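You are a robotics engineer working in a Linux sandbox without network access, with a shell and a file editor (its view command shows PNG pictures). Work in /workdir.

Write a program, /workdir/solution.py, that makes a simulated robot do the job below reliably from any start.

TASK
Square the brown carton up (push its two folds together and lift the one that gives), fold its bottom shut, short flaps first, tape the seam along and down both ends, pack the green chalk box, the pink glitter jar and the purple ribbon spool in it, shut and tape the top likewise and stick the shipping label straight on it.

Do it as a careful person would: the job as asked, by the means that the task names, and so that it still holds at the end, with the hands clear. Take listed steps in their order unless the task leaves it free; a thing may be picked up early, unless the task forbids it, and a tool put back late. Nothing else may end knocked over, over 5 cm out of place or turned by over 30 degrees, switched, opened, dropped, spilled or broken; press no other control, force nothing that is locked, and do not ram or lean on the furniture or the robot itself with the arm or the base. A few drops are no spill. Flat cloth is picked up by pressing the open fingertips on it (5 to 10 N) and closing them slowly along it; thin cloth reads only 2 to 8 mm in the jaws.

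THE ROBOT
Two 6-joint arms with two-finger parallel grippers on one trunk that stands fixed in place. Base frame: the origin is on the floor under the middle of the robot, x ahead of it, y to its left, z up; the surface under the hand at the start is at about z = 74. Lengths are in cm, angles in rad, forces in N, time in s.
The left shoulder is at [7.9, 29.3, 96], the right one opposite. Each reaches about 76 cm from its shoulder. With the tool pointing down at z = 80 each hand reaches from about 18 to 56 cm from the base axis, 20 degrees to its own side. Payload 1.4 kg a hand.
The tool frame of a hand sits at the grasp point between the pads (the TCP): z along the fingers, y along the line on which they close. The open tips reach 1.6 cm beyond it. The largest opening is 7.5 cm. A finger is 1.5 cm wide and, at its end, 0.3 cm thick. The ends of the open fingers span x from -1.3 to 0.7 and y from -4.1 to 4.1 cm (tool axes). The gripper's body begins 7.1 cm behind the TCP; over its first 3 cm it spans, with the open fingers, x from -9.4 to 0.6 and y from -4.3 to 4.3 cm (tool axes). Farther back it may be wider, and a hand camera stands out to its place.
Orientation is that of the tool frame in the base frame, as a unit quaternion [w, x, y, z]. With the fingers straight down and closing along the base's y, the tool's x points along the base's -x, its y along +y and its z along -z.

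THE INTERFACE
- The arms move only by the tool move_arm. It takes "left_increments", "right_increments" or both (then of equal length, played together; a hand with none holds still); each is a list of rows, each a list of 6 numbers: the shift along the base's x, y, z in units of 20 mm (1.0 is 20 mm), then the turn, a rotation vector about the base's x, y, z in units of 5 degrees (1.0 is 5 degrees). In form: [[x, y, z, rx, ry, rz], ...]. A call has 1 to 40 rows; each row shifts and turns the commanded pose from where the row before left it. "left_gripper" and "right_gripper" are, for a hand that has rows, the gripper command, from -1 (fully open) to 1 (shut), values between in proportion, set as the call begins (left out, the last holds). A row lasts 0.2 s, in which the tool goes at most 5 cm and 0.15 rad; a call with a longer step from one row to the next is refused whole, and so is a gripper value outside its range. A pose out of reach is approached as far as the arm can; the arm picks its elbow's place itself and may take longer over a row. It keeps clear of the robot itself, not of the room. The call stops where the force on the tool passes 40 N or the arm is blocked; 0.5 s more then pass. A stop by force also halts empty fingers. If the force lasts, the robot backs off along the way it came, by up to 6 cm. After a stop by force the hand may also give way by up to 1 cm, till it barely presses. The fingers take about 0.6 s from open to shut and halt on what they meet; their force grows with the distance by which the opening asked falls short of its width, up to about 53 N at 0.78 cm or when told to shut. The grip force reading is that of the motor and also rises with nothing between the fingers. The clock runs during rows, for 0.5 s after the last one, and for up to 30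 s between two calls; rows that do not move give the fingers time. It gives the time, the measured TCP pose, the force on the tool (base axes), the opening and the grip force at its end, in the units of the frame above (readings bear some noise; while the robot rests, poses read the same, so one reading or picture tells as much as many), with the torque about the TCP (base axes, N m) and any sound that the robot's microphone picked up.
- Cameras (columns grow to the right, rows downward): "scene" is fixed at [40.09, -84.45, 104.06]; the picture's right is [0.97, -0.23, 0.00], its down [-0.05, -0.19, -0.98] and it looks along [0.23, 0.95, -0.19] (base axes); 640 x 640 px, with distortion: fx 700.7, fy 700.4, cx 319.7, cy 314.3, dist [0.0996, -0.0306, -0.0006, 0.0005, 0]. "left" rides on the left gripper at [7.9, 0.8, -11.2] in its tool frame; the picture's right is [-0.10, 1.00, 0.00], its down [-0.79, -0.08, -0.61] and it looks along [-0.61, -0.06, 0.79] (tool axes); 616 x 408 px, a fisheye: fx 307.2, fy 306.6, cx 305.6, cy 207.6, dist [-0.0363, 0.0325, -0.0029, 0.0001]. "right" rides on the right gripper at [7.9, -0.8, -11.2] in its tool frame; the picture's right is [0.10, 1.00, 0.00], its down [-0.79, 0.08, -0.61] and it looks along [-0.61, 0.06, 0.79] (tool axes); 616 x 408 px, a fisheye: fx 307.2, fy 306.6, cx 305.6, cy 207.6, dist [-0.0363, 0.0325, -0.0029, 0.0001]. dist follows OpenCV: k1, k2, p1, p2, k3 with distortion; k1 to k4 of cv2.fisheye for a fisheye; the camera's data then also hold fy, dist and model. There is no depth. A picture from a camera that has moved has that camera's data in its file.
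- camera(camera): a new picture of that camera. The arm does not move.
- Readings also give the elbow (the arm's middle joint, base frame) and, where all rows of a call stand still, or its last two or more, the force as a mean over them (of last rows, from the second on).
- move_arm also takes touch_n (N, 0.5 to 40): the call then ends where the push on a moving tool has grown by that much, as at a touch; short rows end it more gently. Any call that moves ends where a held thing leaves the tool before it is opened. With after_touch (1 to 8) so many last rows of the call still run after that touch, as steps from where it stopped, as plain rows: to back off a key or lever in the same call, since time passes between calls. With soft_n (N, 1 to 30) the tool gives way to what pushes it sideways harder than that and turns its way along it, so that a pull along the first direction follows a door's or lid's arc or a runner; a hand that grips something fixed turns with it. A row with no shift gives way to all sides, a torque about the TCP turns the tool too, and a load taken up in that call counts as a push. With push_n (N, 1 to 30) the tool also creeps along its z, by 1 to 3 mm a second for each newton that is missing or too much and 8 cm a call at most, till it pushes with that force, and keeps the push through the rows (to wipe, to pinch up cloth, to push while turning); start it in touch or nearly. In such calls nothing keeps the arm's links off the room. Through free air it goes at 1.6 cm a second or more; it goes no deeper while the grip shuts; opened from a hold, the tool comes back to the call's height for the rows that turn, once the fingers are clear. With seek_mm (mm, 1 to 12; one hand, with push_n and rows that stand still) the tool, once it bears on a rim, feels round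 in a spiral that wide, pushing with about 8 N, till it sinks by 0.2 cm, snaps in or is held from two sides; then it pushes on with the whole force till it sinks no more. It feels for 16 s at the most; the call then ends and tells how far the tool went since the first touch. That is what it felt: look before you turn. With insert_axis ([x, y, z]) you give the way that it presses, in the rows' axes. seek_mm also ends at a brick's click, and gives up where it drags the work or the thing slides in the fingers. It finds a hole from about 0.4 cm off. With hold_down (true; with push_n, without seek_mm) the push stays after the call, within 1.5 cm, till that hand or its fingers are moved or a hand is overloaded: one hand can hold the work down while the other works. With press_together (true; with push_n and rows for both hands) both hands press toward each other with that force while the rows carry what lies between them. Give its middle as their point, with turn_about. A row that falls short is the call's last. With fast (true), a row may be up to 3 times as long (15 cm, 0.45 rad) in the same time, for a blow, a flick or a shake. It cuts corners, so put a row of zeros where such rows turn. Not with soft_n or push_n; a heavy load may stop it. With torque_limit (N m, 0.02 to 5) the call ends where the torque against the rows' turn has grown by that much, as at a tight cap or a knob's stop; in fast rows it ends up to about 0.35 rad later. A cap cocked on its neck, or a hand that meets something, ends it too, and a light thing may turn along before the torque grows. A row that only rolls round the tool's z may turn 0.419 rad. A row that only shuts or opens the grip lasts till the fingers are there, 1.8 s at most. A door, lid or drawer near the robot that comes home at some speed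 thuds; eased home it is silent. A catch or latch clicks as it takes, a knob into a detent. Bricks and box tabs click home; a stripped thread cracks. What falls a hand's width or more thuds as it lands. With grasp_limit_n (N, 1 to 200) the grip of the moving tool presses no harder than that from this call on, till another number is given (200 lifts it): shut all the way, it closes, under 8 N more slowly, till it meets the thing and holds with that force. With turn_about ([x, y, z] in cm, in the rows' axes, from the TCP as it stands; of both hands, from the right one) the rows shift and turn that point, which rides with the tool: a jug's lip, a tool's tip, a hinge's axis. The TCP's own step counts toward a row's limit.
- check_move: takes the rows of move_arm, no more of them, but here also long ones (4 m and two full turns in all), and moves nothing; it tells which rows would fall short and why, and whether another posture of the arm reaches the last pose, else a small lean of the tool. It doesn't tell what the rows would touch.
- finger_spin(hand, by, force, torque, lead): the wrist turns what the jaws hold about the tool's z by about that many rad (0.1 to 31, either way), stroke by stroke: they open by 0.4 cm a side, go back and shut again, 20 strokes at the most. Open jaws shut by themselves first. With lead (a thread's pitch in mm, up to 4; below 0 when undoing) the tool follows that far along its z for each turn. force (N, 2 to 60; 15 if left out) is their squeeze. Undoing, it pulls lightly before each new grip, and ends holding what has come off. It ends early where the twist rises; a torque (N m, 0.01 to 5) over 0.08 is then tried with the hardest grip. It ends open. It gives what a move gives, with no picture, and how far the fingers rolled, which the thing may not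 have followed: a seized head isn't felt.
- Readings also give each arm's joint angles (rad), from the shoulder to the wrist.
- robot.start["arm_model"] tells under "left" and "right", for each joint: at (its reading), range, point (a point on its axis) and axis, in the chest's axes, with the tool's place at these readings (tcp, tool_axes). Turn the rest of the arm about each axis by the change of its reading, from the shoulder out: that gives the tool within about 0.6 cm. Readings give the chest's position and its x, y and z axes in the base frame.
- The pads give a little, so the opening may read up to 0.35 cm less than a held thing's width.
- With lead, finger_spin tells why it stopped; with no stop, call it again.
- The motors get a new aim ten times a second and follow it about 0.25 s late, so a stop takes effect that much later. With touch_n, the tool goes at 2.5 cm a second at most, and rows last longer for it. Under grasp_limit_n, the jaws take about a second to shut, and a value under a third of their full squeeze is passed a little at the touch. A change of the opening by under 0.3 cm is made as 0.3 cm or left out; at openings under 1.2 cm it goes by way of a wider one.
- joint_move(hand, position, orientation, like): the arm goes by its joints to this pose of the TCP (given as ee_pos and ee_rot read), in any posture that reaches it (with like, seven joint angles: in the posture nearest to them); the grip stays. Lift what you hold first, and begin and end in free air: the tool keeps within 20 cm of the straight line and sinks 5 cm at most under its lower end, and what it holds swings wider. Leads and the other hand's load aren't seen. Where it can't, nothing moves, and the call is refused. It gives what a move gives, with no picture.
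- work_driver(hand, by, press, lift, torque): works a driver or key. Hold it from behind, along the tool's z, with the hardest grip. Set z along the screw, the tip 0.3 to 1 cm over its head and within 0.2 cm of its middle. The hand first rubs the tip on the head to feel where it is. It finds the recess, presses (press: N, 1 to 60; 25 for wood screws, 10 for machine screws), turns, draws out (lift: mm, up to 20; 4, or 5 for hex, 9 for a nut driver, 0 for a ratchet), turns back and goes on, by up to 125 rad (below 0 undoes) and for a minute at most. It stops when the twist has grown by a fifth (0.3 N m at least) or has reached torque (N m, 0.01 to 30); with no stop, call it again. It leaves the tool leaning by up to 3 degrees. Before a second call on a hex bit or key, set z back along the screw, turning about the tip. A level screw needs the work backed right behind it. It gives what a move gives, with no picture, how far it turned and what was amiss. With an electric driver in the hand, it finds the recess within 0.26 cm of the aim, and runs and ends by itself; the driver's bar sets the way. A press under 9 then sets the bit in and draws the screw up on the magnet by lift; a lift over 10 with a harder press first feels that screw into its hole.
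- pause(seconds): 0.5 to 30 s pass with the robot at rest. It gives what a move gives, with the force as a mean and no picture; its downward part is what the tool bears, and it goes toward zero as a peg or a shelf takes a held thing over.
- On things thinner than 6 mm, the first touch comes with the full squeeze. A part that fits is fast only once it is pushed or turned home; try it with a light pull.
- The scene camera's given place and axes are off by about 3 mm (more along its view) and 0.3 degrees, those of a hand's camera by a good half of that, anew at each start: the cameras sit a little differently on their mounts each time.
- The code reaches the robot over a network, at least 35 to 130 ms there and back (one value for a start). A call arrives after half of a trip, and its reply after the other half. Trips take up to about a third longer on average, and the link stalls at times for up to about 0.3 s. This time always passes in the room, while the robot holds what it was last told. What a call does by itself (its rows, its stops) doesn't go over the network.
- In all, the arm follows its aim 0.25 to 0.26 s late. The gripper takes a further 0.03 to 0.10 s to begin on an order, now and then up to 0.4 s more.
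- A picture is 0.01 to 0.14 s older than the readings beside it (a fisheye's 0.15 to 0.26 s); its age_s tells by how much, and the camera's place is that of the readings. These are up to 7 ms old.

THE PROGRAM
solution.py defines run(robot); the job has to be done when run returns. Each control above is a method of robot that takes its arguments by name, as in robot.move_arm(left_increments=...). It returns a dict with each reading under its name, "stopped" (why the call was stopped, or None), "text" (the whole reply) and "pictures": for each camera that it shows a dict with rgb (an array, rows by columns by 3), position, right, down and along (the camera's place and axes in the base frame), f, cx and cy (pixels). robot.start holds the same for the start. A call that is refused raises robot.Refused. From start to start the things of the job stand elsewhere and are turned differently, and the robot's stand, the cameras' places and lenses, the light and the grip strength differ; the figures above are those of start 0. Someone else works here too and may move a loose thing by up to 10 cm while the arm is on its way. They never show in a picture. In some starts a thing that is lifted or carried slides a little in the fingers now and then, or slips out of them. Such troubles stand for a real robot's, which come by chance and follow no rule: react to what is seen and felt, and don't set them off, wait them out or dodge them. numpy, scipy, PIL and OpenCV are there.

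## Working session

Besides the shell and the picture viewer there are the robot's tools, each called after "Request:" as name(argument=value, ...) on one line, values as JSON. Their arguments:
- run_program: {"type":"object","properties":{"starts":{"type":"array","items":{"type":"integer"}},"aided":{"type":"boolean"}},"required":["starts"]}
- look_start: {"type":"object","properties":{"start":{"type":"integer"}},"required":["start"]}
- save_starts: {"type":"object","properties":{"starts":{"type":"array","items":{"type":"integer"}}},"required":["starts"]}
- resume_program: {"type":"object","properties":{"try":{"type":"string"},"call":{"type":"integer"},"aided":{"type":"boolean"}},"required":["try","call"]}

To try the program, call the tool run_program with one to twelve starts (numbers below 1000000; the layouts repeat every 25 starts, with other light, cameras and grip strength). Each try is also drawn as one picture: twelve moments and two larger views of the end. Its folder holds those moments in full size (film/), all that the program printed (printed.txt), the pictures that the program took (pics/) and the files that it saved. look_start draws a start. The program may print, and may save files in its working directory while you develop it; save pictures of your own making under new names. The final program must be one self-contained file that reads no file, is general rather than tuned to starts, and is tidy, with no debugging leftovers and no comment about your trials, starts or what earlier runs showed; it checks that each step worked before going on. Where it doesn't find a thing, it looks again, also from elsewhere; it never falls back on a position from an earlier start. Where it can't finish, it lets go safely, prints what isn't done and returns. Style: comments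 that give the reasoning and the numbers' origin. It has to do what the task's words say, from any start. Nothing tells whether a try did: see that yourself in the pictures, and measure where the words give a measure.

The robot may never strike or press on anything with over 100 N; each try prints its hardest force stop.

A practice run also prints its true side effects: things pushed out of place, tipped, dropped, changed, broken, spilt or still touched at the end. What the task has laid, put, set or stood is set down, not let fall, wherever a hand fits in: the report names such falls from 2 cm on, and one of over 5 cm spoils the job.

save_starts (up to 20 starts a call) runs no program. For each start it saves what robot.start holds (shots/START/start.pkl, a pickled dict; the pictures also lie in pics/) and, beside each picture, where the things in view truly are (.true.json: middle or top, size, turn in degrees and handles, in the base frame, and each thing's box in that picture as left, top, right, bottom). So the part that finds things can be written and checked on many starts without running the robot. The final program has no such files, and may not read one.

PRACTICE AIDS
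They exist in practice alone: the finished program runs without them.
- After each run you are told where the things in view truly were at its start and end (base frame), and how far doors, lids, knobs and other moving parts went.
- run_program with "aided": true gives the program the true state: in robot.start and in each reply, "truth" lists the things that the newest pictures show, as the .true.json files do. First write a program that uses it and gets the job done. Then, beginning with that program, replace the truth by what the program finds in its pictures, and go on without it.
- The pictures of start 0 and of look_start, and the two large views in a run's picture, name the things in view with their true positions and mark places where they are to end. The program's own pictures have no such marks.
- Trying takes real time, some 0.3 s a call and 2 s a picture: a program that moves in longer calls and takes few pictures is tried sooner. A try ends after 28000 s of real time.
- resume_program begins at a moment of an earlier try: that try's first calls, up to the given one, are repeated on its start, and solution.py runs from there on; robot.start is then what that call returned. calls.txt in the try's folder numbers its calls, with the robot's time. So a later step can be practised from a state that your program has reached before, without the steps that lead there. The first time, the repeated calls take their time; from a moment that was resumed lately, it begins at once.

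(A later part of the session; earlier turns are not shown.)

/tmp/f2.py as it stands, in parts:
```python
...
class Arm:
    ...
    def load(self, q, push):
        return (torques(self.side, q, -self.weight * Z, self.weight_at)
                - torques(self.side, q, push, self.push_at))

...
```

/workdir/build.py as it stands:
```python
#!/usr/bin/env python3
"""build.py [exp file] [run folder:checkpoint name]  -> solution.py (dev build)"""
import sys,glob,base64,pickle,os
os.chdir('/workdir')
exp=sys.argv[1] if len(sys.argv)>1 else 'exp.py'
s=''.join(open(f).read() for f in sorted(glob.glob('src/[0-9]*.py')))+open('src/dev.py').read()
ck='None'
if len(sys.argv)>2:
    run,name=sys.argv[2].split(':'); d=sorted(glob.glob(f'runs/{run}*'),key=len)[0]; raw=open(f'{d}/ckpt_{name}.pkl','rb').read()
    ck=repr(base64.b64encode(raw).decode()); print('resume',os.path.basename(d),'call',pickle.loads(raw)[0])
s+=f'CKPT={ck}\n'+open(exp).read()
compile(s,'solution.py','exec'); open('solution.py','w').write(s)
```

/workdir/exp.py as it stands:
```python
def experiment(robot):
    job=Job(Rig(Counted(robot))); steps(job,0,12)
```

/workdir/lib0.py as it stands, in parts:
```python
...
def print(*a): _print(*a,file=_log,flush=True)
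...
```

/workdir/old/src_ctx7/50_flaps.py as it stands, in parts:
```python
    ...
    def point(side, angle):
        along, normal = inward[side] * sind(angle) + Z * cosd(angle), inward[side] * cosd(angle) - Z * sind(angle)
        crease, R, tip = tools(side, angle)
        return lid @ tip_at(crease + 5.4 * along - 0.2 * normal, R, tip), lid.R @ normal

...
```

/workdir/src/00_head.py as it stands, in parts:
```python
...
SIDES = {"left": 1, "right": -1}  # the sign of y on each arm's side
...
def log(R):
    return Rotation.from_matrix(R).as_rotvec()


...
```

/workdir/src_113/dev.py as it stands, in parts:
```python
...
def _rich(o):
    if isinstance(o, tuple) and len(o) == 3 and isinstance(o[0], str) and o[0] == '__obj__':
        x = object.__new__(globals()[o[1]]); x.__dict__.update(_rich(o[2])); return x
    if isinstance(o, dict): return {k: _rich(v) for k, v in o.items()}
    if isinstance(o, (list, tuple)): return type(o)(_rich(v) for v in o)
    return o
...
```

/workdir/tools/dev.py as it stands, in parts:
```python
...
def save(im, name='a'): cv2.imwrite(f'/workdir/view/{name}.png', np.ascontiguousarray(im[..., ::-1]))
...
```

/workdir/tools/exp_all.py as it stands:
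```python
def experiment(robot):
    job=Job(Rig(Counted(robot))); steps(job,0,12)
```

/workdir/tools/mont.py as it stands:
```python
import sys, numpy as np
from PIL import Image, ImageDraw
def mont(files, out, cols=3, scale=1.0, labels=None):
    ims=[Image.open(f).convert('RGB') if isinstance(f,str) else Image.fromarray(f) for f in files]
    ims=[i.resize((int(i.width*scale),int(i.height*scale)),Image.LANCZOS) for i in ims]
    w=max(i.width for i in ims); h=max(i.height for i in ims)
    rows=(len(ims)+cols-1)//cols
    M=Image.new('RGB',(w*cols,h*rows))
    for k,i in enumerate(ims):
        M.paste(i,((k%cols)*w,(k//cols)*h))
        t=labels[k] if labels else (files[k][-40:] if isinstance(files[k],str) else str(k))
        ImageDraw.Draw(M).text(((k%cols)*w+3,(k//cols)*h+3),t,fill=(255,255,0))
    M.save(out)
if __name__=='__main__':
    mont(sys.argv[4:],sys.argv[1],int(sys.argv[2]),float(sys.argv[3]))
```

View /workdir/view/a.png

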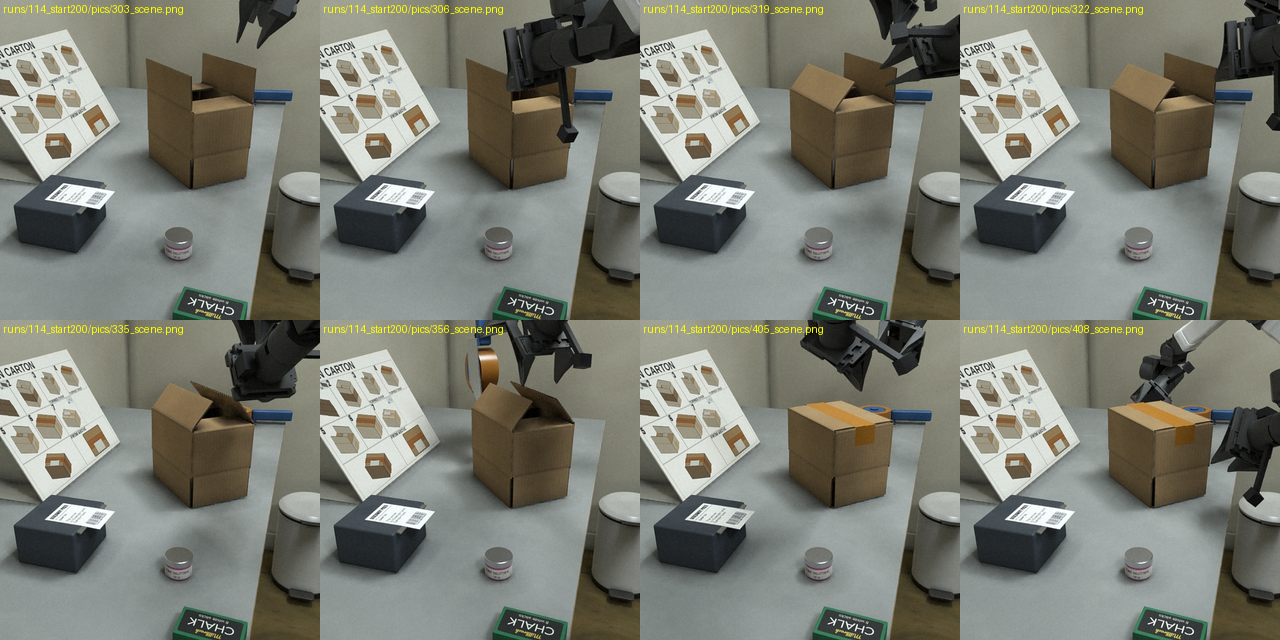

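```bash
cd /workdir; cp tools/exp_all.py exp.py; ./build.py; rm -f view/a.png; python3 tools/mont.py view/a.png 3 0.66 runs/114_start200/pics/{408_scene,420_scene,428_scene}.png $(ls runs/114_start200/pics/41[5-9]*.png)
```

```text
(no output)
```

View /workdir/view/a.png

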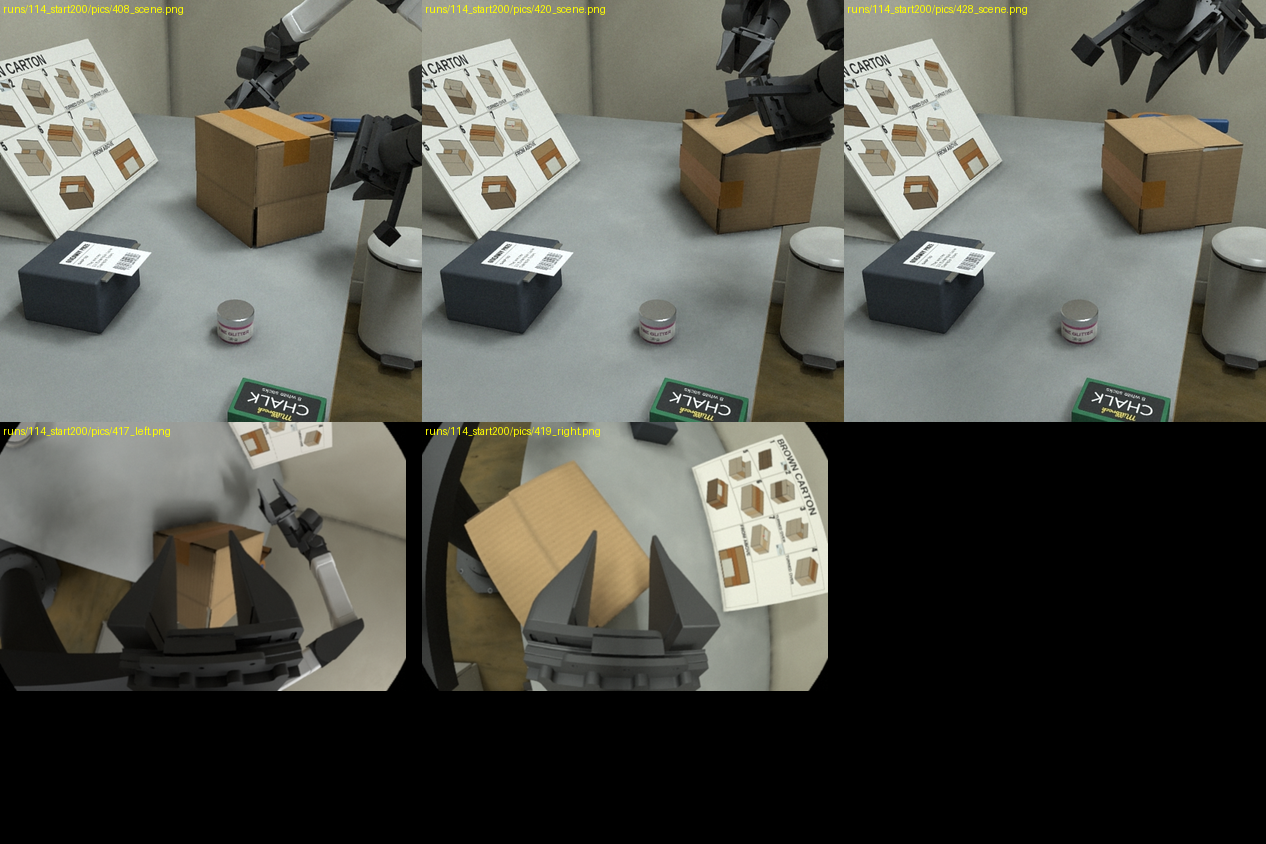

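Request:
run_program(starts=[200,211], aided=true)

```text
start 200: the program ran to its end; ended at 561 s after 267 calls; force stops 0; side effects: none; picture: runs/115_start200/film.png
truly, at the start (base frame, cm): brown carton middle [55.9, -9.8, 74.2], turned -179.0 degrees; green chalk box middle [38.4, 12.1, 75.2], turned -21.0 degrees; brown carton inside top [55.8, -5.4, 81.3], turned -179.0 degrees; pink glitter jar middle [42.3, 25.2, 75.8], turned -174.0 degrees; purple ribbon spool middle [49.7, 12.1, 75.4], turned 71.0 degrees; shipping label middle [58.8, 17.5, 81.5], turned -90.0 degrees; brown carton right wall middle [38.9, -10.3, 74.4], turned to 2.0 degrees (shut 90.0, open 0.0); brown carton back wall middle [41.9, -10.2, 75.1], turned to 178.0 degrees (shut 90.0, open 0.0); brown carton right top flap middle [39.1, -18.5, 74.4], turned to -0.0 degrees (shut 90.0, open 0.0); brown carton back top flap middle [42.1, -18.8, 75.1], turned to 0.0 degrees (shut 90.0, open 0.0); brown carton right bottom flap middle [38.7, -2.0, 74.4], turned to -0.0 degrees (shut 90.0, open 0.0); brown carton back bottom flap middle [41.7, -1.6, 75.1], turned to 0.0 degrees (shut 90.0, open 0.0); label feeder middle [62.1, 17.5, 77.7], turned -90.0 degrees; brown carton front top flap middle [56.1, -18.5, 74.2], turned to 0.0 degrees (shut 90.0, open 0.0); brown carton front bottom flap middle [55.7, -1.2, 74.2], turned to 0.0 degrees (shut 90.0, open 0.0); brown carton left wall middle [58.9, -9.8, 74.8], turned to 2.0 degrees (shut 90.0, open 0.0)
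truly, at the end (base frame, cm): brown carton middle [45.6, -16.6, 74.2], turned -102.0 degrees; green chalk box middle [33.5, 31.1, 75.2], turned -3.0 degrees; brown carton inside top [41.3, -15.7, 81.4], turned -102.0 degrees; pink glitter jar middle [42.3, 25.2, 75.8], turned -174.0 degrees; purple ribbon spool middle [39.4, 39.0, 75.4], turned 69.0 degrees; shipping label middle [58.8, 17.5, 81.5], turned -90.0 degrees; brown carton right bottom flap middle [34.2, -31.6, 74.4], turned to -0.0 degrees (shut 90.0, open 0.0); brown carton back bottom flap middle [34.4, -28.6, 75.0], turned to 0.5 degrees (shut 90.0, open 0.0); brown carton right wall middle [42.2, -33.3, 74.4], turned to 2.0 degrees (shut 90.0, open 0.0); blue tape gun middle [51.2, -50.3, 76.9], turned 10.0 degrees; brown carton back wall middle [42.8, -30.3, 75.1], turned to 178.0 degrees (shut 90.0, open 0.0); brown carton back top flap middle [51.3, -32.0, 75.0], turned to 0.5 degrees (shut 90.0, open 0.0)
truly, parts that move: brown carton right wall turns from 90 (shut) to 0 (open) degrees: 2 at the start, 2 to 2 on the way, 2 at the end; brown carton back wall turns from 90 (shut) to 0 (open) degrees: 178 at the start, 178 to 178 on the way, 178 at the end; brown carton right top flap turns from 90 (shut) to 0 (open) degrees: -0 at the start, -0.1 to -0 on the way, -0.1 at the end; brown carton back top flap turns from 90 (shut) to 0 (open) degrees: 0 at the start, 0 to 0.6 on the way, 0.5 at the end; brown carton right bottom flap turns from 90 (shut) to 0 (open) degrees: -0 at the start, -0.1 to -0 on the way, -0 at the end; brown carton back bottom flap turns from 90 (shut) to 0 (open) degrees: 0 at the start, 0 to 0.6 on the way, 0.5 at the end; brown carton front top flap turns from 90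 (shut) to 0 (open) degrees: 0 at the start, -0.1 to 0.1 on the way, 0.1 at the end; brown carton front bottom flap turns from 90 (shut) to 0 (open) degrees: 0 at the start, -0.1 to 0.1 on the way, -0 at the end
Could not square the carton: the carton has been moved
Could not square the carton: row 2 (row 2: the arm would meet the other arm; short by 2.6 cm and 0.07 rad)
Could not square the carton: the carton has been moved
Could not square the carton: the carton has been moved
Not done: square the carton, stand it up, fold its bottom, tape its bottom, turn it over, pack it, fold its top, tape its top, stick the label on

start 211: the program ran to its end; ended at 1571 s after 784 calls; force stops 0; side effects: none; picture: runs/115_start211/film.png
truly, at the start (base frame, cm): brown carton middle [51.3, -29.6, 74.2], turned -106.0 degrees; green chalk box middle [47.2, 1.6, 75.2], turned 97.0 degrees; brown carton inside top [47.0, -28.4, 81.3], turned -106.0 degrees; pink glitter jar middle [37.7, -6.1, 75.8], turned -144.0 degrees; purple ribbon spool middle [56.2, 16.0, 75.4], turned -109.0 degrees; shipping label middle [63.7, -2.5, 81.5], turned -122.0 degrees; brown carton left bottom flap middle [44.2, -24.4, 74.8], turned to 0.0 degrees (shut 90.0, open 0.0); brown carton front bottom flap middle [43.0, -27.2, 74.2], turned to 0.0 degrees (shut 90.0, open 0.0); brown carton back bottom flap middle [39.1, -40.6, 75.1], turned to 0.0 degrees (shut 90.0, open 0.0); brown carton left wall middle [52.2, -26.7, 74.8], turned to 2.0 degrees (shut 90.0, open 0.0); brown carton right bottom flap middle [38.7, -43.6, 74.4], turned to -0.0 degrees (shut 90.0, open 0.0); brown carton back wall middle [47.4, -43.0, 75.1], turned to 178.0 degrees (shut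 90.0, open 0.0); brown carton left top flap middle [60.1, -29.0, 74.8], turned to 0.0 degrees (shut 90.0, open 0.0); brown carton front top flap middle [59.6, -32.0, 74.2], turned to 0.0 degrees (shut 90.0, open 0.0); brown carton back top flap middle [55.7, -45.4, 75.1], turned to 0.0 degrees (shut 90.0, open 0.0); label feeder middle [66.5, -4.3, 77.7], turned -122.0 degrees
truly, at the end (base frame, cm): brown carton middle [57.1, -11.8, 79.2], turned -43.0 degrees; shipping label middle [50.5, -19.4, 84.5], turned -134.0 degrees; brown carton back wall middle [47.4, -22.4, 79.2], turned to 90.8 degrees (shut 90.0, open 0.0); brown carton back top flap middle [49.8, -19.8, 84.3], turned to 90.1 degrees (shut 90.0, open 0.0); blue tape gun middle [61.5, -61.6, 76.9], turned 33.0 degrees
truly, parts that move: brown carton left bottom flap turns from 90 (shut) to 0 (open) degrees: 0 at the start, -0.6 to 140 on the way, 89.7 at the end; brown carton front bottom flap turns from 90 (shut) to 0 (open) degrees: 0 at the start, -1.5 to 90.3 on the way, 90 at the end; brown carton back bottom flap turns from 90 (shut) to 0 (open) degrees: 0 at the start, -18.8 to 90.3 on the way, 90 at the end; brown carton left wall turns from 90 (shut) to 0 (open) degrees: 2 at the start, 2 to 135 on the way, 89.2 at the end; brown carton right bottom flap turns from 90 (shut) to 0 (open) degrees: -0 at the start, -0 to 144.7 on the way, 89.7 at the end; brown carton back wall turns from 90 (shut) to 0 (open) degrees: 178 at the start, 45 to 178 on the way, 90.8 at the end; brown carton left top flap turns from 90 (shut) to 0 (open) degrees: 0 at the start, 0 to 146.1 on the way, 89.9 at the end; brown carton front top flap turns from 90 (shut) to 0 (open) degrees: 0 at the start, -0.3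 to 90.3 on the way, 90.2 at the end
Could not tape its bottom: the gun has slid in the fingers
The carton is packed, taped and labelled.
```

```bash
cd /workdir; sed -n '/===== 1 /,$p' runs/115_start200/log.txt | grep -v "^#" | cut -c1-190 | head -70; ls runs/115_start200/pics/*scene.png | xargs -n1 basename | tr '\n' ' '
```

```text
===== 1 make room
  place to fold and tape [ 46.5 -13.  137. ] 1.2
  place to fold and tape [ 50.  -17.5 137. ] 1.11
  place to pack [36. -4. 60.] 0.96
  stand 23 90 left [130, 1]
  place to square the carton [ 45. -22.  81.] 0.64
  CPU 39 30.09 MB 424
  hover 41 chalk box [-0.   0.1  0.1] 0.76
      err 0.6 -0.7 yaw 2.3
  hover 47 chalk box [ 0.2 -0.1  0.1] 0.87
      err 0.4 -0.7 yaw 2.4
    chalk box in box -10.0 0.6 -17.2 tilt 0 in hand -3.0 0.7 0.5
  moves chalk box left [ 37.8  13.2 -18.7] [32. 32.  0.] 3
  hover 59 ribbon spool [-0.7  4.3  0. ] 0.55
      err -1.0 1.6 
  sees ribbon spool [45.9 22.4  0. ] 0.78 2
  hover 65 ribbon spool [ 0.1 -0.   0. ] 0.66
      err 0.7 -0.7 
  hover 71 ribbon spool [-0.   0.1  0. ] 0.54
      err 0.8 -0.7 
    ribbon spool in box -1.5 0.9 -25.8 tilt 0 in hand -1.0 0.7 1.4
  moves ribbon spool left [46.  22.4  0. ] [38. 40.  0.] 3
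  place to lay the gun [ 64.5 -50.8  36. ] 1.1
  place to lay the gun aside [ 59. -69.  12.] 0.97
  sees gun [ 68.5 -50.8  10.2] 0.72 2
  hover 87 gun [0.4 0.7 2.6] 0.82
      err -1.8 -0.0 yaw 2.8
  hover 91 gun [ 0.6 -0.  -0.1] 0.74
      err -2.4 -0.2 yaw 2.6
    gun centre off -1.8 0.2 0.4 yaw 11.0 tilt 1
    gun centre off -2.6 0.6 0.3 yaw 9.0 tilt 0
      err -2.3 -0.7 yaw 3.0
      err -2.2 -0.7 yaw 3.0
  sees gun [ 58.8 -69.3  11.5] 0.71 2
CKPT 2 105 212.8
===== 2 square the carton
  sees flat carton [48.9 -8.7  3.3] 0.91 3
  #110 flat [49.1 -8.5  3.7] err [0.  0.  2.5] 2
  sees flat carton [ 45.  -22.3   3.5] 0.91 3
  #125 flat [ 45.4 -22.1   3.5] err [ 0.4 -0.1  2.4] 2
  confirm [-0.4 -2.1 -1. ] 0.95 0.82
TROUBLE the carton has been moved ['drag_flat:confirm_flat(rig)', 'confirm_flat:confirm_place(rig, carton, carton.p, lam', 'confirm_place:raise Trouble("the carton has been moved']
  sees flat carton [ 44.4 -22.3   2.8] 0.91 3
  #138 flat [ 45.4 -22.1   3.2] err [ 0.4 -0.1  2.1] 2
  STOP 148 row 2 (row 2: the arm would meet the other arm; short by 2.6 cm and 0.07 rad)
TROUBLE row 2 (row 2: the arm would meet the other arm; short by 2.6 cm and 0.07 rad) ['drag_flat:move([goal] * 2, pushes=dict.fromkeys(gr', 'move:rig.play({side: [path[k * len(path) // c']
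  STOP 151 row 1 (row 1: the arm would meet the other arm; short by 1.2 cm and 0.0 rad)
  catch up 158 left False [-1.2 -0.  -1.8] [-1.8  1.4 -0.7]
  catch up 160 right False [0.2 0.2 0.9] [-1.1 -2.   0.1]
  sees flat carton [ 38.6 -20.1  32.2] 0.91 3
  #166 flat [ 39.  -19.7  31.9] err [ 0.2 -0.6  2.1] 2
  sees flat carton [ 45.  -22.9  31.5] 0.91 3
  #181 flat [ 45.4 -22.6  30.4] err [ 0.5 -0.4  2.3] 2
  confirm [-0.4 -2.2  0.1] 0.94 0.79
TROUBLE the carton has been moved ['drag_flat:confirm_flat(rig)', 'confirm_flat:confirm_place(rig, carton, carton.p, lam', 'confirm_place:raise Trouble("the carton has been moved']
  sees flat carton [ 45.2 -22.7  30.2] 0.9 3
  #194 flat [ 45.2 -22.5  30.5] err [ 0.4 -0.3  2.4] 2
  sees flat carton [ 45.3 -22.   70.2] 0.93 3
  #210 flat [ 45.4 -21.7  70.1] err [-0.  -0.5  2.1] 2
  confirm [-0.1 -1.7 -0.3] 0.96 0.85
  sees flat carton [ 44.8 -22.2  80.3] 0.93 3
  #226 flat [ 44.8 -22.   80.7] err [-0.1 -0.5  1.7] 2
  confirm [-0.  -2.  -1.5] 0.94 0.84
TROUBLE the carton has been moved ['square_up:confirm_flat(rig)', 'confirm_flat:confirm_place(rig, carton, carton.p, lam', 'confirm_place:raise Trouble("the carton has been moved']
  sees gun [ 58.9 -69.8   9.6] 0.75 2
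  hover 244 gun [0.7 0.8 2.2] 0.81
      err -2.8 -0.4 yaw 2.8
  hover 250 gun [-0.   0.   0.1] 0.79
      err -2.7 -0.6 yaw 2.9
    gun centre off -2.9 0.7 0.1 yaw 9.0 tilt 1
000_scene.png 004_scene.png 048_scene.png 131_scene.png 136_scene.png 148_scene.png 154_scene.png 163_scene.png 169_scene.png 194_scene.png 198_scene.png 209_scene.png 215_scene.png 223_scene.png 228_scene.png 239_scene.png 244_scene.png 255_scene.png 262_scene.png 
```

```bash
cd /workdir; sed -n '1,/===== 1 /p' runs/115_start200/log.txt | cut -c1-190; for d in runs/11[035]_*; do echo "$(basename $d) $(grep -h '^calibration' $d/log.txt | tr '\n' ' ') $(grep -h '^offset' $d/log.txt) $(grep -m1 ' flat .* err' $d/log.txt | sed 's/.*err/err/')"; done; cat tools/dev.py; rm -f view/a.png; python3 tools/mont.py view/a.png 2 1 runs/115_start200/pics/{004,048}_scene.png
```

```text
  sees flat carton [ 47.6 -11.3   4. ] 0.91 3
calibration 18 0.39 [49.1 -8.5  3.7]
  sees leaflet [ 76.5 -14.8   3.9] 0.59 20
  sees feeder [57.6 19.3  3.3] 0.75 20
  sees gun [ 69.  -50.9  10.6] 0.74 20
  sees chalk box [ 37.8  13.1 -18.8] 0.69 20
  sees ribbon spool [49.  13.6  0. ] 0.76 20
  sees glitter jar [41.1 26.   0. ] 0.48 20
offset [0.2 1.6 0. ]
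CKPT 1 39 75.4
===== 1 make room
110_start152 calibration 19 0.46 [ 50.5 -18.3 105.8]  offset [-0.6  0.3  0. ] 
110_start153 calibration 17 0.53 [ 45.1 -20.1 123.4]  offset [-0.4 -1.   0. ] err [-0.1  0.  -1.3] 2
110_start154 calibration 20 0.43 [ 42.  -18.7  70.9]  offset [0.1 0.3 0. ] err [0.1 0.1 0.4] 2
110_start155 calibration 19 0.45 [ 50.5 -29.6 120.2]  offset [-0.6  0.3  0. ] 
110_start157 calibration 20 0.79 [ 48.3 -19.  114.7] calibration 19 0.41 [ 48.8 -18.8 113.1]  offset [-1.9  0.4  0. ] err [0.1 0.  0.2] 2
110_start158 calibration 16 0.41 [ 47.5 -22.4  89.4]  offset [ 0.5 -0.4  0. ] err [-0.1  0.1 -0.9] 2
110_start159 calibration 20 0.45 [ 51.2 -25.9 104.4]  offset [-0.9  0.1  0. ] 
110_start162 calibration 20 0.39 [ 53.7 -19.4 108.8]  offset [-0.4  0.7  0. ] err [-0.1 -0.   0.8] 2
110_start163 calibration 20 0.51 [ 47.1 -12.5  84.5]  offset [-1.3  0.2  0. ] err [-0.  -0.   0.5] 2
110_start164 calibration 20 0.45 [ 42.7 -21.9 108.7]  offset [-0.7  0.6  0. ] err [ 0.  -0.1  0.8] 2
110_start169 calibration 18 0.45 [ 36.8 -12.6  94.7]  offset [-0.3  0.9  0. ] err [-0.1 -0.2  1.9] 2
110_start172 calibration 19 0.36 [ 48.4 -28.7  71.8]  offset [-0.9  0.4  0. ] err [-0.  -0.   0.9] 2
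113_start175 calibration 18 0.42 [49.1 -8.4  3.7]  offset [0.2 1.7 0. ] err [0.  0.1 2.5] 2
113_start177 calibration 20 0.48 [ 50.4 -18.3 106.2]  offset [-0.8  0.3  0. ] err [ 0.  -0.   0.5] 2
113_start178 calibration 19 0.52 [ 45.2 -20.  123. ]  offset [-0.3 -0.9  0. ] err [-0.   0.1 -1.8] 2
113_start180 calibration 19 0.34 [ 50.3 -30.3 120.4]  offset [-0.8 -0.3  0. ] err [-0.1 -0.1 -0.7] 2
113_start181 calibration 19 0.59 [ 49.  -21.4 121.6]  offset [-0.7 -0.3  0. ] err [-0.  -0.1  0.8] 2
113_start182 calibration 20 0.47 [ 49.  -18.9 112.7]  offset [-1.7  0.2  0. ] err [ 0.1 -0.1 -0.3] 2
113_start183 calibration 18 0.39 [ 47.5 -22.5  89.3]  offset [ 0.5 -0.5  0. ] err [-0.   0.1 -0.9] 2
113_start184 calibration 20 0.38 [ 51.3 -25.8 104.5]  offset [-0.9  0.2  0. ] err [ 0.  -0.1 -0.4] 2
113_start188 calibration 20 0.5 [ 47.2 -12.5  84.5]  offset [-1.2  0.2  0. ] err [-0.  -0.1  0.5] 2
113_start193 calibration 20 0.54 [ 53.3 -19.8 124.9]  offset [-0.6  0.8  0. ] err [0. 0. 1.] 2
113_start196 calibration 19 0.48 [ 47.5 -19.3  81.6]  offset [-0.7  0.7  0. ] err [-0.1 -0.   0.4] 2
113_start198 calibration 19 0.47 [ 45.2 -19.5  85.9]  offset [0.1 0.3 0. ] err [ 0.1 -0.1 -0.4] 2
115_start200 calibration 18 0.39 [49.1 -8.5  3.7]  offset [0.2 1.6 0. ] err [0.  0.  2.5] 2
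115_start211 calibration 17 0.37 [ 48.1 -35.8  74. ]  offset [-1.2  0.5  0. ] err [ 0.   0.1 -0.5] 2
import os,sys,glob,pickle,json
sys.path.insert(0,'/workdir/tools')
_c=os.getcwd(); os.chdir('/tmp')
for _f in sorted(glob.glob('/workdir/src/[0-9]*.py'))+['/workdir/src/dev.py']: exec(compile(open(_f).read(),_f,'exec'))
os.chdir(_c); _log=sys.stdout
import camlib as cl
from mont import mont
def ortho(v, frame, xr, yr, z=0, s=30, step=2):
    xs = np.arange(xr[0], xr[1], 1 / s); ys = np.arange(yr[1], yr[0], -1 / s); gx, gy = np.meshgrid(xs, ys)
    px = v.project(frame(np.column_stack([gx.ravel(), gy.ravel(), np.full(gx.size, z)]))).astype(np.float32).reshape(*gx.shape, 2)
    im = cv2.remap(np.ascontiguousarray(v.rgb), px[..., 0], px[..., 1], cv2.INTER_CUBIC)
    if step:
        for x in range(int(np.ceil(xr[0] / step)) * step, int(xr[1]) + 1, step):
            c = int((x - xr[0]) * s); cv2.putText(im, str(x), (c + 2, 12), 0, 0.4, (255, 255, 0))
            for y in range(int(np.ceil(yr[0] / step)) * step, int(yr[1]) + 1, step):
                r = int((yr[1] - y) * s); cv2.circle(im, (c, r), 1, (0, 255, 0), -1); cv2.putText(im, str(y), (2, r), 0, 0.4, (255, 255, 0))
    return im
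def save(im, name='a'): cv2.imwrite(f'/workdir/view/{name}.png', np.ascontiguousarray(im[..., ::-1]))
def gamma(im, g=0.6): return (255 * (im / 255.0) ** g).astype(np.uint8)
def overlay(patch, parts, size=300):
    k=size/patch.size; im=cv2.resize(cv2.remap(np.ascontiguousarray(patch.view.rgb),patch.source,None,cv2.INTER_CUBIC),(size,size),interpolation=cv2.INTER_CUBIC); im=gamma(im,0.8)
    hid=cv2.resize(cv2.remap(patch.view.hidden,patch.source,None,cv2.INTER_NEAREST),(size,size)); im[hid>0,2]=np.minimum(255,im[hid>0,2].astype(int)+60)
    for pts,c in parts:
        l=(pts-patch.pose.p)@patch.pose.R; px=(l[:,:2]/np.maximum(l[:,2:],2)*patch.focal+patch.size/2+0.5)*k-0.5
        cv2.polylines(im,[cv2.convexHull((16*px).astype(np.int32))],True,(0,255,255) if c else (255,255,0),1,cv2.LINE_AA,4)
    return im
def grid(ims,cols):
    ims=list(ims)+[ims[0]*0]*(-len(ims)%cols); return np.vstack([np.hstack(ims[i:i+cols]) for i in range(0,len(ims),cols)])
def tint_im(patch,c,size=300):
    t=cv2.resize(patch.tint(c),(size,size)); return np.dstack([(127+127*t).astype(np.uint8)]*3)
class StartRobot:
    def __init__(s,k): s.start=pickle.load(open(f'/workdir/shots/{k}/start.pkl','rb'))
    def camera(s,camera): return s.start
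```

View /workdir/view/a.png

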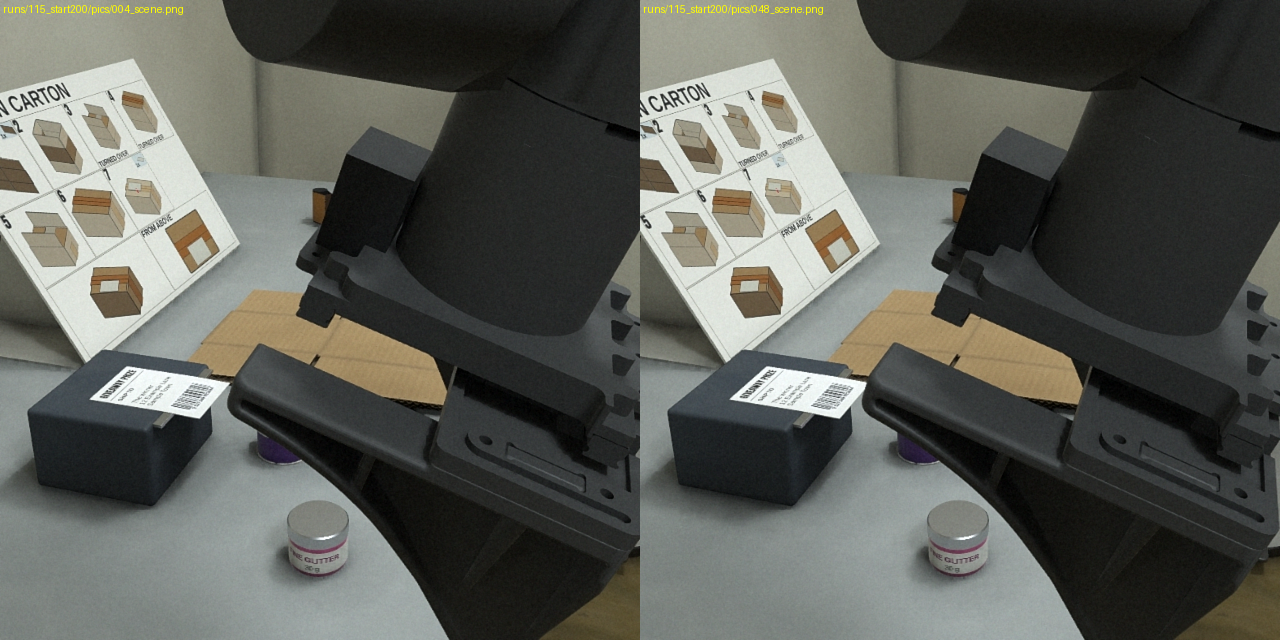

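```bash
cd /workdir; cat > /tmp/c1.py <<'EOF'
exec(open('/workdir/tools/dev.py').read())
np.set_printoptions(precision=1,suppress=True,linewidth=200)
for d in sorted(glob.glob('/workdir/runs/11[035]_*')):
    n,o=pickle.load(open(d+'/ckpt_1.pkl','rb')); job,off,ever=_rich(o); rig=job.rig
    sc=json.load(open(d+'/pics/000_scene.json')); sc=sc.get('camera',sc)
    s=''
    for side in SIDES:
        e=rig.arms[side].error; s+=f" {side[0]} q{np.degrees(e[:6])} m{e[6:9]} f{e[12:]}"
    print(d[-8:],int(d[-3:])%25,np.round(sc['position']).astype(int),s,'sc',rig.scene_error.p,np.degrees(log(rig.scene_error.R)))
EOF
python3 /tmp/c1.py | sed 's/  */ /g; s/\[ /[/g'
```

```text
start152 2 [27 -93 113] l q[-1.4 -1.4 0.8 2.8 -2. 0.6] m[-0.3 -0. 0. ] f[0.3 -0.3 -0.3] r q[0.9 -1.7 1.3 -1.8 1.6 -1.4] m[-0.3 0.2 0.1] f[-0.3 0.2 0.4] sc [-0. 0.2 0.2] [-0.6 -0.2 -0.1]
start153 3 [11 -78 124] l q[1.5 -1.3 -0.7 -3.2 -1.3 -1. ] m[-0.3 0. 0.1] f[-0.2 0. -0. ] r q[-1.1 -1.1 0.9 0.1 0.7 -0.8] m[0.1 -0. -0.2] f[0.2 -0. 0.3] sc [-0. -0. -0.] [0. 0. 0.]
start154 4 [9 -83 105] l q[-0.9 -1.1 0.7 0.5 -1. -3.2] m[-0.2 0.1 0.3] f[0.4 -0.3 -0.1] r q[0.5 -1.2 0.4 -2.6 -0.2 -2. ] m[0.1 -0. -0.5] f[-0.5 0. 0.1] sc [-0.1 -0.1 0.4] [-0.1 -0.4 -0.1]
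start155 5 [19 -90 131] l q[-0. -2.2 1.1 -2. -1. 0.5] m[-0.4 0.2 -0.1] f[-0.3 0.4 -0.1] r q[-0.3 -1.6 0.5 1.6 0.2 1.4] m[-0.2 0.1 0. ] f[0.6 0.5 -0.3] sc [0.1 0. -1.7] [0.3 -1.2 0.9]
start157 7 [-7 -67 109] l q[-0.1 -1.6 0.5 2.2 -1. -0.9] m[-0.3 -0. -0.4] f[-0.3 -0. -0.2] r q[0.1 -1. 1. 3.3 -0.7 0.8] m[0. -0. -0.2] f[0.3 -0.1 0.1] sc [-0.2 -0.1 0.1] [0.1 0.2 0.3]
start158 8 [22 -85 122] l q[1.1 -1.7 0.4 -5. 0.1 -0.2] m[-0.1 0.2 -0.5] f[-0.1 -0. 0.1] r q[0.3 -0.9 0.2 -2. 2.3 4.4] m[0.1 0. -0.3] f[-0.1 -0.1 0.1] sc [0.1 -0. 0.2] [-0. 0.3 0.1]
start159 9 [23 -87 118] l q[-0.6 -1.3 0.3 0.8 -1.9 1.2] m[-0.1 0.1 -0.4] f[0.2 0. -0.1] r q[-0.3 -1.4 0.4 1.3 -0.5 4.2] m[-0.4 0.1 0.1] f[0.1 -0.2 -0.1] sc [-0.4 0.1 0.1] [-0.3 -0.6 -0.1]
start162 12 [3 -76 110] l q[-0.1 -1.5 0.5 1.2 1.5 -0.7] m[0. 0.2 -0.1] f[0.3 -0.2 -0.3] r q[0.3 -1.2 0.6 -1.5 -1.6 0.7] m[-0.3 -0. -0. ] f[-0.3 -0. 0.2] sc [-0.3 -0.1 0.3] [-0. -0.5 -0.2]
start163 13 [-7 85 108] l q[-0.7 -0.9 0.4 2.9 -1.3 0.2] m[0.1 0.1 -0.4] f[0.2 0.1 -0. ] r q[1.1 -1.5 0.9 1. 1.7 1.6] m[0.1 0.1 -0.1] f[-0. 0.1 -0.1] sc [0.3 -0.1 0. ] [0.2 0.3 0.1]
start164 14 [6 -77 123] l q[-0.9 -1.9 0.9 2.6 -0.3 0.8] m[0.1 0. -0.3] f[0.4 -0.2 -0.3] r q[0.5 -1.2 0.8 -1. -1.3 -2.3] m[-0.3 -0. -0.3] f[-0.2 0. 0. ] sc [-0.4 0.1 0.2] [-0.2 -0.6 -0.3]
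start169 19 [18 -82 129] l q[-1.8 -1. 0.6 1.9 -1.2 -2.8] m[-0.3 0.1 -0. ] f[0.2 -0.1 -0. ] r q[1.4 -1.3 0.5 -2.3 -1. -4. ] m[0.1 0.3 -0.3] f[-0.2 0.1 -0. ] sc [0. 0. 0.] [0. 0. 0.]
start172 22 [7 -90 116] l q[0.1 -1.4 0.3 0.4 -0.1 -4.5] m[-0.2 -0.1 -0.2] f[0.2 -0.3 -0. ] r q[-0.1 -1.5 0.4 0.5 -0.6 4.9] m[0.1 -0.1 -0.4] f[-0.2 -0. -0.3] sc [-0.3 -0.1 0.4] [0.1 -0.5 0.2]
start175 0 [21 -74 128] l q[-2.2 -0.8 -0.1 3.1 -0.2 1.3] m[-0.3 0.1 -0. ] f[0.2 0. -0.1] r q[1.8 -1.2 -0. -3.4 -1. 0.6] m[-0.1 -0. -0. ] f[-0.2 -0. 0. ] sc [0. 0. 0.] [0. 0. 0.]
start177 2 [29 -92 112] l q[-1.1 -1.4 0.9 2.8 -1.9 1.6] m[0. 0.1 -0.4] f[0.5 -0.1 -0.2] r q[1.3 -1.6 1.2 -1.7 1.6 -1.2] m[-0.1 0. 0.1] f[-0.4 -0.1 0.4] sc [-0.1 -0.1 0.2] [-0. -0.4 -0.4]
start178 3 [21 -80 123] l q[1.3 -1.5 -0.1 -3.6 -1.1 -2. ] m[-0.3 0.2 0.2] f[-0.4 -0.1 0.1] r q[-1.1 -1. 0.6 0.6 0.8 -0.1] m[-0.2 0. -0.3] f[0.5 0.2 0.1] sc [-0.1 0.2 -0.1] [-0.2 0.1 0.2]
start180 5 [24 -98 107] l q[0.4 -2. 1.2 -2.3 -0.8 1. ] m[-0.3 0. -0. ] f[-0.2 -0. -0. ] r q[-0.6 -1.3 0.6 1.4 0.1 0.9] m[0.1 0.1 -0.2] f[0.3 0. -0.1] sc [-0.2 0.3 -0. ] [-0.3 -0.1 -0. ]
start181 6 [25 -83 121] l q[0.6 -1.3 0.2 -0.9 -1.4 0.2] m[-0.1 0.2 -0.2] f[0.4 0.4 0. ] r q[1.1 -1.4 0.6 -1.1 2. -0.7] m[-0.1 0.1 -0.1] f[-0.4 -0.4 -0. ] sc [-0. 0.1 0.1] [-0.2 -0.4 -0.4]
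start182 7 [6 -79 108] l q[-0.2 -1.6 0.8 2. -1. -1.1] m[-0.2 0.1 -0.2] f[-0. -0.1 -0.1] r q[-0.4 -1.8 2.5 2.3 -0.7 0.4] m[-0.2 -0.1 -0.2] f[0.5 0.1 0.1] sc [-0.6 0.3 -0.2] [-0. -0.6 -0.1]
start183 8 [12 -85 115] l q[0.9 -1.9 0.1 -4.5 -0.2 -0. ] m[-0.3 -0.2 0.1] f[-0.1 0.1 -0.1] r q[0.3 -0.9 -0. -1.6 2.4 4.2] m[-0.1 0.3 -0.1] f[-0. -0.1 -0.1] sc [0.1 -0. 0.1] [-0.1 0.2 -0. ]
start184 9 [14 -85 114] l q[-0.5 -1.3 0.4 0.7 -1.9 1.1] m[-0.2 0.1 -0.2] f[0.1 0.1 -0.1] r q[-0.3 -1.3 0.2 1.3 -0.5 4.2] m[-0.3 -0. 0.1] f[0.1 -0.1 -0.1] sc [-0.4 0.1 -0. ] [-0.2 -0.5 -0.2]
start188 13 [12 81 107] l q[-0.6 -1.4 0.5 3. -1.3 0.1] m[-0.2 -0. 0.1] f[0.3 -0. -0.2] r q[0.8 -1.3 0.7 1.1 1.7 1.4] m[-0.3 0.1 -0.1] f[-0.1 0.1 -0.1] sc [0.4 0. -0.1] [0. 0.3 0. ]
start193 18 [32 -88 117] l q[-0.2 -1.3 0.8 3.3 1.8 -2.3] m[0.1 0.1 -0.3] f[0.6 -0.5 -0.2] r q[1.4 -1.2 0.8 -1.9 1.1 -0.8] m[-0.2 0.2 -0.1] f[-0.5 0.1 0.3] sc [-0.4 -0.1 0.4] [-0.2 -0.7 -0.4]
start196 21 [-2 -86 106] l q[-1.4 -1.9 0.7 2.1 -2.6 -2.2] m[-0. -0. -0.1] f[0.3 0.1 -0.4] r q[-0.4 -1.1 0.3 -0.2 -3. 3.7] m[0.2 0.1 -0.5] f[-0.2 -0.3 0.2] sc [-0.3 -0.1 0.2] [-0.1 -0.5 -0. ]
start198 23 [-1 85 131] l q[0. -1.1 0. -0.4 1.4 -0.6] m[0.1 -0.1 -0.2] f[0.1 -0.2 -0.1] r q[0.5 -0.8 0.2 -2.2 1.2 0.3] m[0.1 0.1 -0.2] f[-0.1 0.3 0.4] sc [0. 0. 0.1] [-0. -0. -0.2]
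start200 0 [27 74 117] l q[-2.1 -1.3 0.1 3.2 -0.2 1.5] m[-0.1 0. 0.2] f[0.2 0. -0.2] r q[1.6 -1.2 -0. -3.4 -1. 0.5] m[-0.2 0. 0.3] f[-0.2 -0. 0.1] sc [-0. -0. 0.] [0. 0. 0.]
start211 11 [30 -23 188] l q[-1. -1. 0.6 3.5 -1. -2.2] m[0.2 -0.1 0. ] f[0.2 -0.2 -0.2] r q[0.2 -1.4 0.7 1.2 0.1 2.8] m[-0.4 -0. -0. ] f[-0.1 0.2 -0.1] sc [-0. 0.2 0.2] [-0.4 -0.2 -0.2]
```

```bash
cd /workdir; rm -f view/a.png; python3 tools/mont.py view/a.png 4 0.5 runs/110_start153/pics/004_scene.png runs/110_start169/pics/004_scene.png runs/113_start175/pics/004_scene.png runs/113_start178/pics/004_scene.png runs/110_start155/pics/004_scene.png runs/113_start188/pics/004_scene.png runs/113_start198/pics/004_scene.png runs/113_start182/pics/004_scene.png; python3 - <<'EOF'
import glob,json,numpy as np
P={}
for d in glob.glob('/workdir/runs/1[01][0-9]_start*'):
    try:
        j=json.load(open(d+'/pics/000_scene.json')); j=j.get('camera',j); P[int(d.split('start')[1])]=np.round(j['position']).astype(int).tolist()
    except Exception as e: pass
A=np.array(list(P.values())); print(len(A),'right',(A[:,1]<-50).sum(),'left',(A[:,1]>50).sum(),'other',[(k,v) for k,v in P.items() if abs(v[1])<=50])
print('left',[(k,v) for k,v in sorted(P.items()) if v[1]>50])
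EOF
```

```text
60 right 46 left 8 other [(211, [30, -23, 188]), (129, [23, 28, 178]), (161, [26, 11, 186]), (165, [18, 6, 181]), (136, [28, 8, 187]), (160, [30, 32, 177])]
left [(110, [24, 68, 113]), (116, [12, 122, 111]), (163, [-7, 85, 108]), (174, [25, 65, 106]), (188, [12, 81, 107]), (198, [-1, 85, 131]), (200, [27, 74, 117]), (210, [15, 140, 132])]
```

View /workdir/view/a.png

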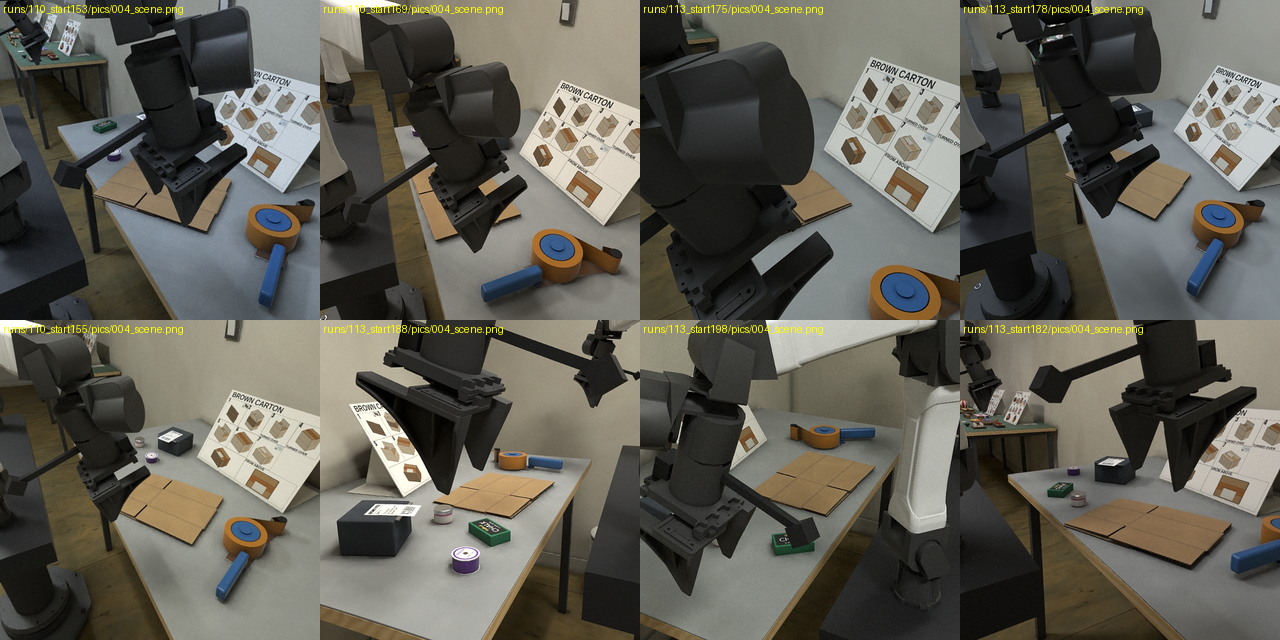

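```bash
cd /workdir; ls runs/114_start211/film; rm -f view/a.png; python3 - <<'EOF'
from PIL import Image
import glob
F=sorted(glob.glob('/workdir/runs/114_start211/film/*.png'))
ims=[Image.open(F[k]).convert('RGB') for k in (7,8,10)]
print(ims[0].size)
w=ims[0].width; M=Image.new('RGB',(3*500,500))
for k,i in enumerate(ims): M.paste(i.crop((int(.2*w),int(.2*w),int(.7*w),int(.7*w))).resize((500,500),Image.LANCZOS).point(lambda v:255*(v/255)**0.6),(500*k,0))
M.save('/workdir/view/a.png')
EOF
grep -E "place to|sees feeder|offset|SEE" runs/115_start211/log.txt | cut -c1-150 | tail -32
```

```text
00_0s.png
01_137s.png
02_318s.png
03_508s.png
04_723s.png
05_862s.png
06_1024s.png
07_1111s.png
08_1213s.png
09_1359s.png
10_1484s.png
11_1742s.png
(640, 400)
  sees feeder [ 62.2  -2.3 -31.5] 0.76 20
offset [-1.2  0.5  0. ]
  place to fold and tape [ 46.5 -16.  137. ] 0.95
  place to fold and tape [ 52. -16. 137.] 1.12
  place to pack [40. -2. 60.] 0.79
  place to square the carton [ 42. -22.  92.] -0.16
  place to lay the gun [ 68.  -56.9  24. ] 1.08
  place to lay the gun aside [ 59. -72.  12.] 1.01
  #179 SEE 42.1 -13.8 83.8 L sh -2 (0 0 0 0) q 0.92 | err -0.0 -0.1 0.1 0 wall 92.4 B 0,0,0,0 T 0,0,-,0
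  #194 SEE 46.2 -15.9 136.8 S sh 3 (0 0 0 0) q 0.93 | err 0.1 0.3 0.0 0 wall 87.0 B -1,0,0,-3 T 0,0,1,-
  #217 SEE 46.1 -16.1 138.0 S sh 2 (90 90 0 0) q 0.93 | err 0.2 0.3 0.0 0 wall 88.4 B 84,87,-2,-3 T 0,-,0,0
  #233 SEE 46.1 -16.0 137.1 S sh 1 (90 90 0 40) q 0.94 | err 0.2 0.1 0.0 1 wall 88.3 B 84,88,-1,41 T 0,-,0,0
  #249 SEE 46.2 -16.2 136.2 S sh 2 (90 90 45 40) q 0.94 | err 0.1 0.1 0.0 0 wall 89.0 B 87,87,41,39 T 0,0,0,-
  #282 SEE 46.2 -16.2 135.3 S sh 1 (90 90 45 40) q 0.94 | err 0.1 0.1 0.0 1 wall 89.0 B 87,87,41,39 T 0,0,0,-
  #350 SEE 46.4 -16.2 137.1 S sh 0 (90 90 90 90) q 0.95 | err 0.1 0.1 0.0 1 wall 89.3 B 90,90,90,90 T 0,-,1,0
  #365 SEE 48.9 -13.5 134.6 L sh -2 (0 0 0 0) q 0.96 | err 0.2 0.0 0.0 1 wall 89.3 B 90,-,90,90 T 0,0,1,0
  #380 SEE 46.7 -16.0 137.8 S sh -0 (0 0 0 0) q 0.95 | err 0.1 0.0 -0.1 -0 wall 89.3 B 90,-,90,90 T 0,0,1,0
  #393 SEE 42.7 -7.4 91.4 S sh 1 (0 0 0 0) q 0.94 | err 0.1 0.1 -0.1 0 wall 89.3 B 90,-,90,90 T 0,0,1,0
  #406 SEE 40.0 -2.1 58.5 S sh -1 (0 0 0 0) q 0.91 | err 0.2 0.1 -0.0 2 wall 89.3 B 90,-,90,90 T 0,0,1,0
  #431 SEE 39.9 -2.0 59.0 S sh -1 (0 0 0 0) q 0.88 | err 0.1 0.0 -0.0 1 wall 89.3 B -,90,90,90 T 0,0,1,0
  #456 SEE 39.9 -1.9 59.2 S sh 0 (0 0 0 0) q 0.85 | err 0.0 -0.0 -0.0 1 wall 89.3 B 90,90,-,90 T 0,0,1,0
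  #481 SEE 40.0 -2.0 59.0 S sh -1 (0 0 0 0) q 0.83 | err 0.1 0.0 -0.0 1 wall 89.3 B 90,90,-,90 T 0,0,1,0
  #494 SEE 47.2 -10.3 105.5 S sh -1 (0 0 0 0) q 0.89 | err 0.1 0.1 -0.0 0 wall 89.3 B 90,90,-,90 T 0,0,1,0
  #507 SEE 51.6 -16.4 136.6 S sh 0 (0 0 0 0) q 0.88 | err 0.2 0.1 -0.0 0 wall 89.3 B 90,90,90,- T 0,0,1,1
  #532 SEE 51.4 -16.6 137.7 S sh -1 (90 90 0 0) q 0.90 | err 0.1 0.0 -0.1 -0 wall 89.3 B -,90,90,90 T 88,82,1,-2
  #548 SEE 51.1 -16.6 136.2 S sh -1 (90 90 0 40) q 0.92 | err 0.0 0.0 -0.1 1 wall 89.2 B -,90,90,90 T 88,85,41,-1
  #564 SEE 51.2 -16.6 136.0 S sh -2 (90 90 40 40) q 0.93 | err 0.0 0.1 -0.1 0 wall 89.2 B -,90,90,- T 88,86,41,41
  #682 SEE 51.2 -16.6 135.8 S sh -1 (90 90 90 90) q 0.96 | err -0.0 0.1 -0.1 1 wall 89.2 B -,-,-,- T 90,90,90,90
  sees feeder [ 62.   -1.8 -31.6] 0.75 2
  #727 SEE 51.1 -16.7 135.5 S sh -3 (90 90 90 90) q 0.86 | err 0.1 -0.0 -0.1 1 wall 89.2 B -,-,-,- T 90,90,90,90
```

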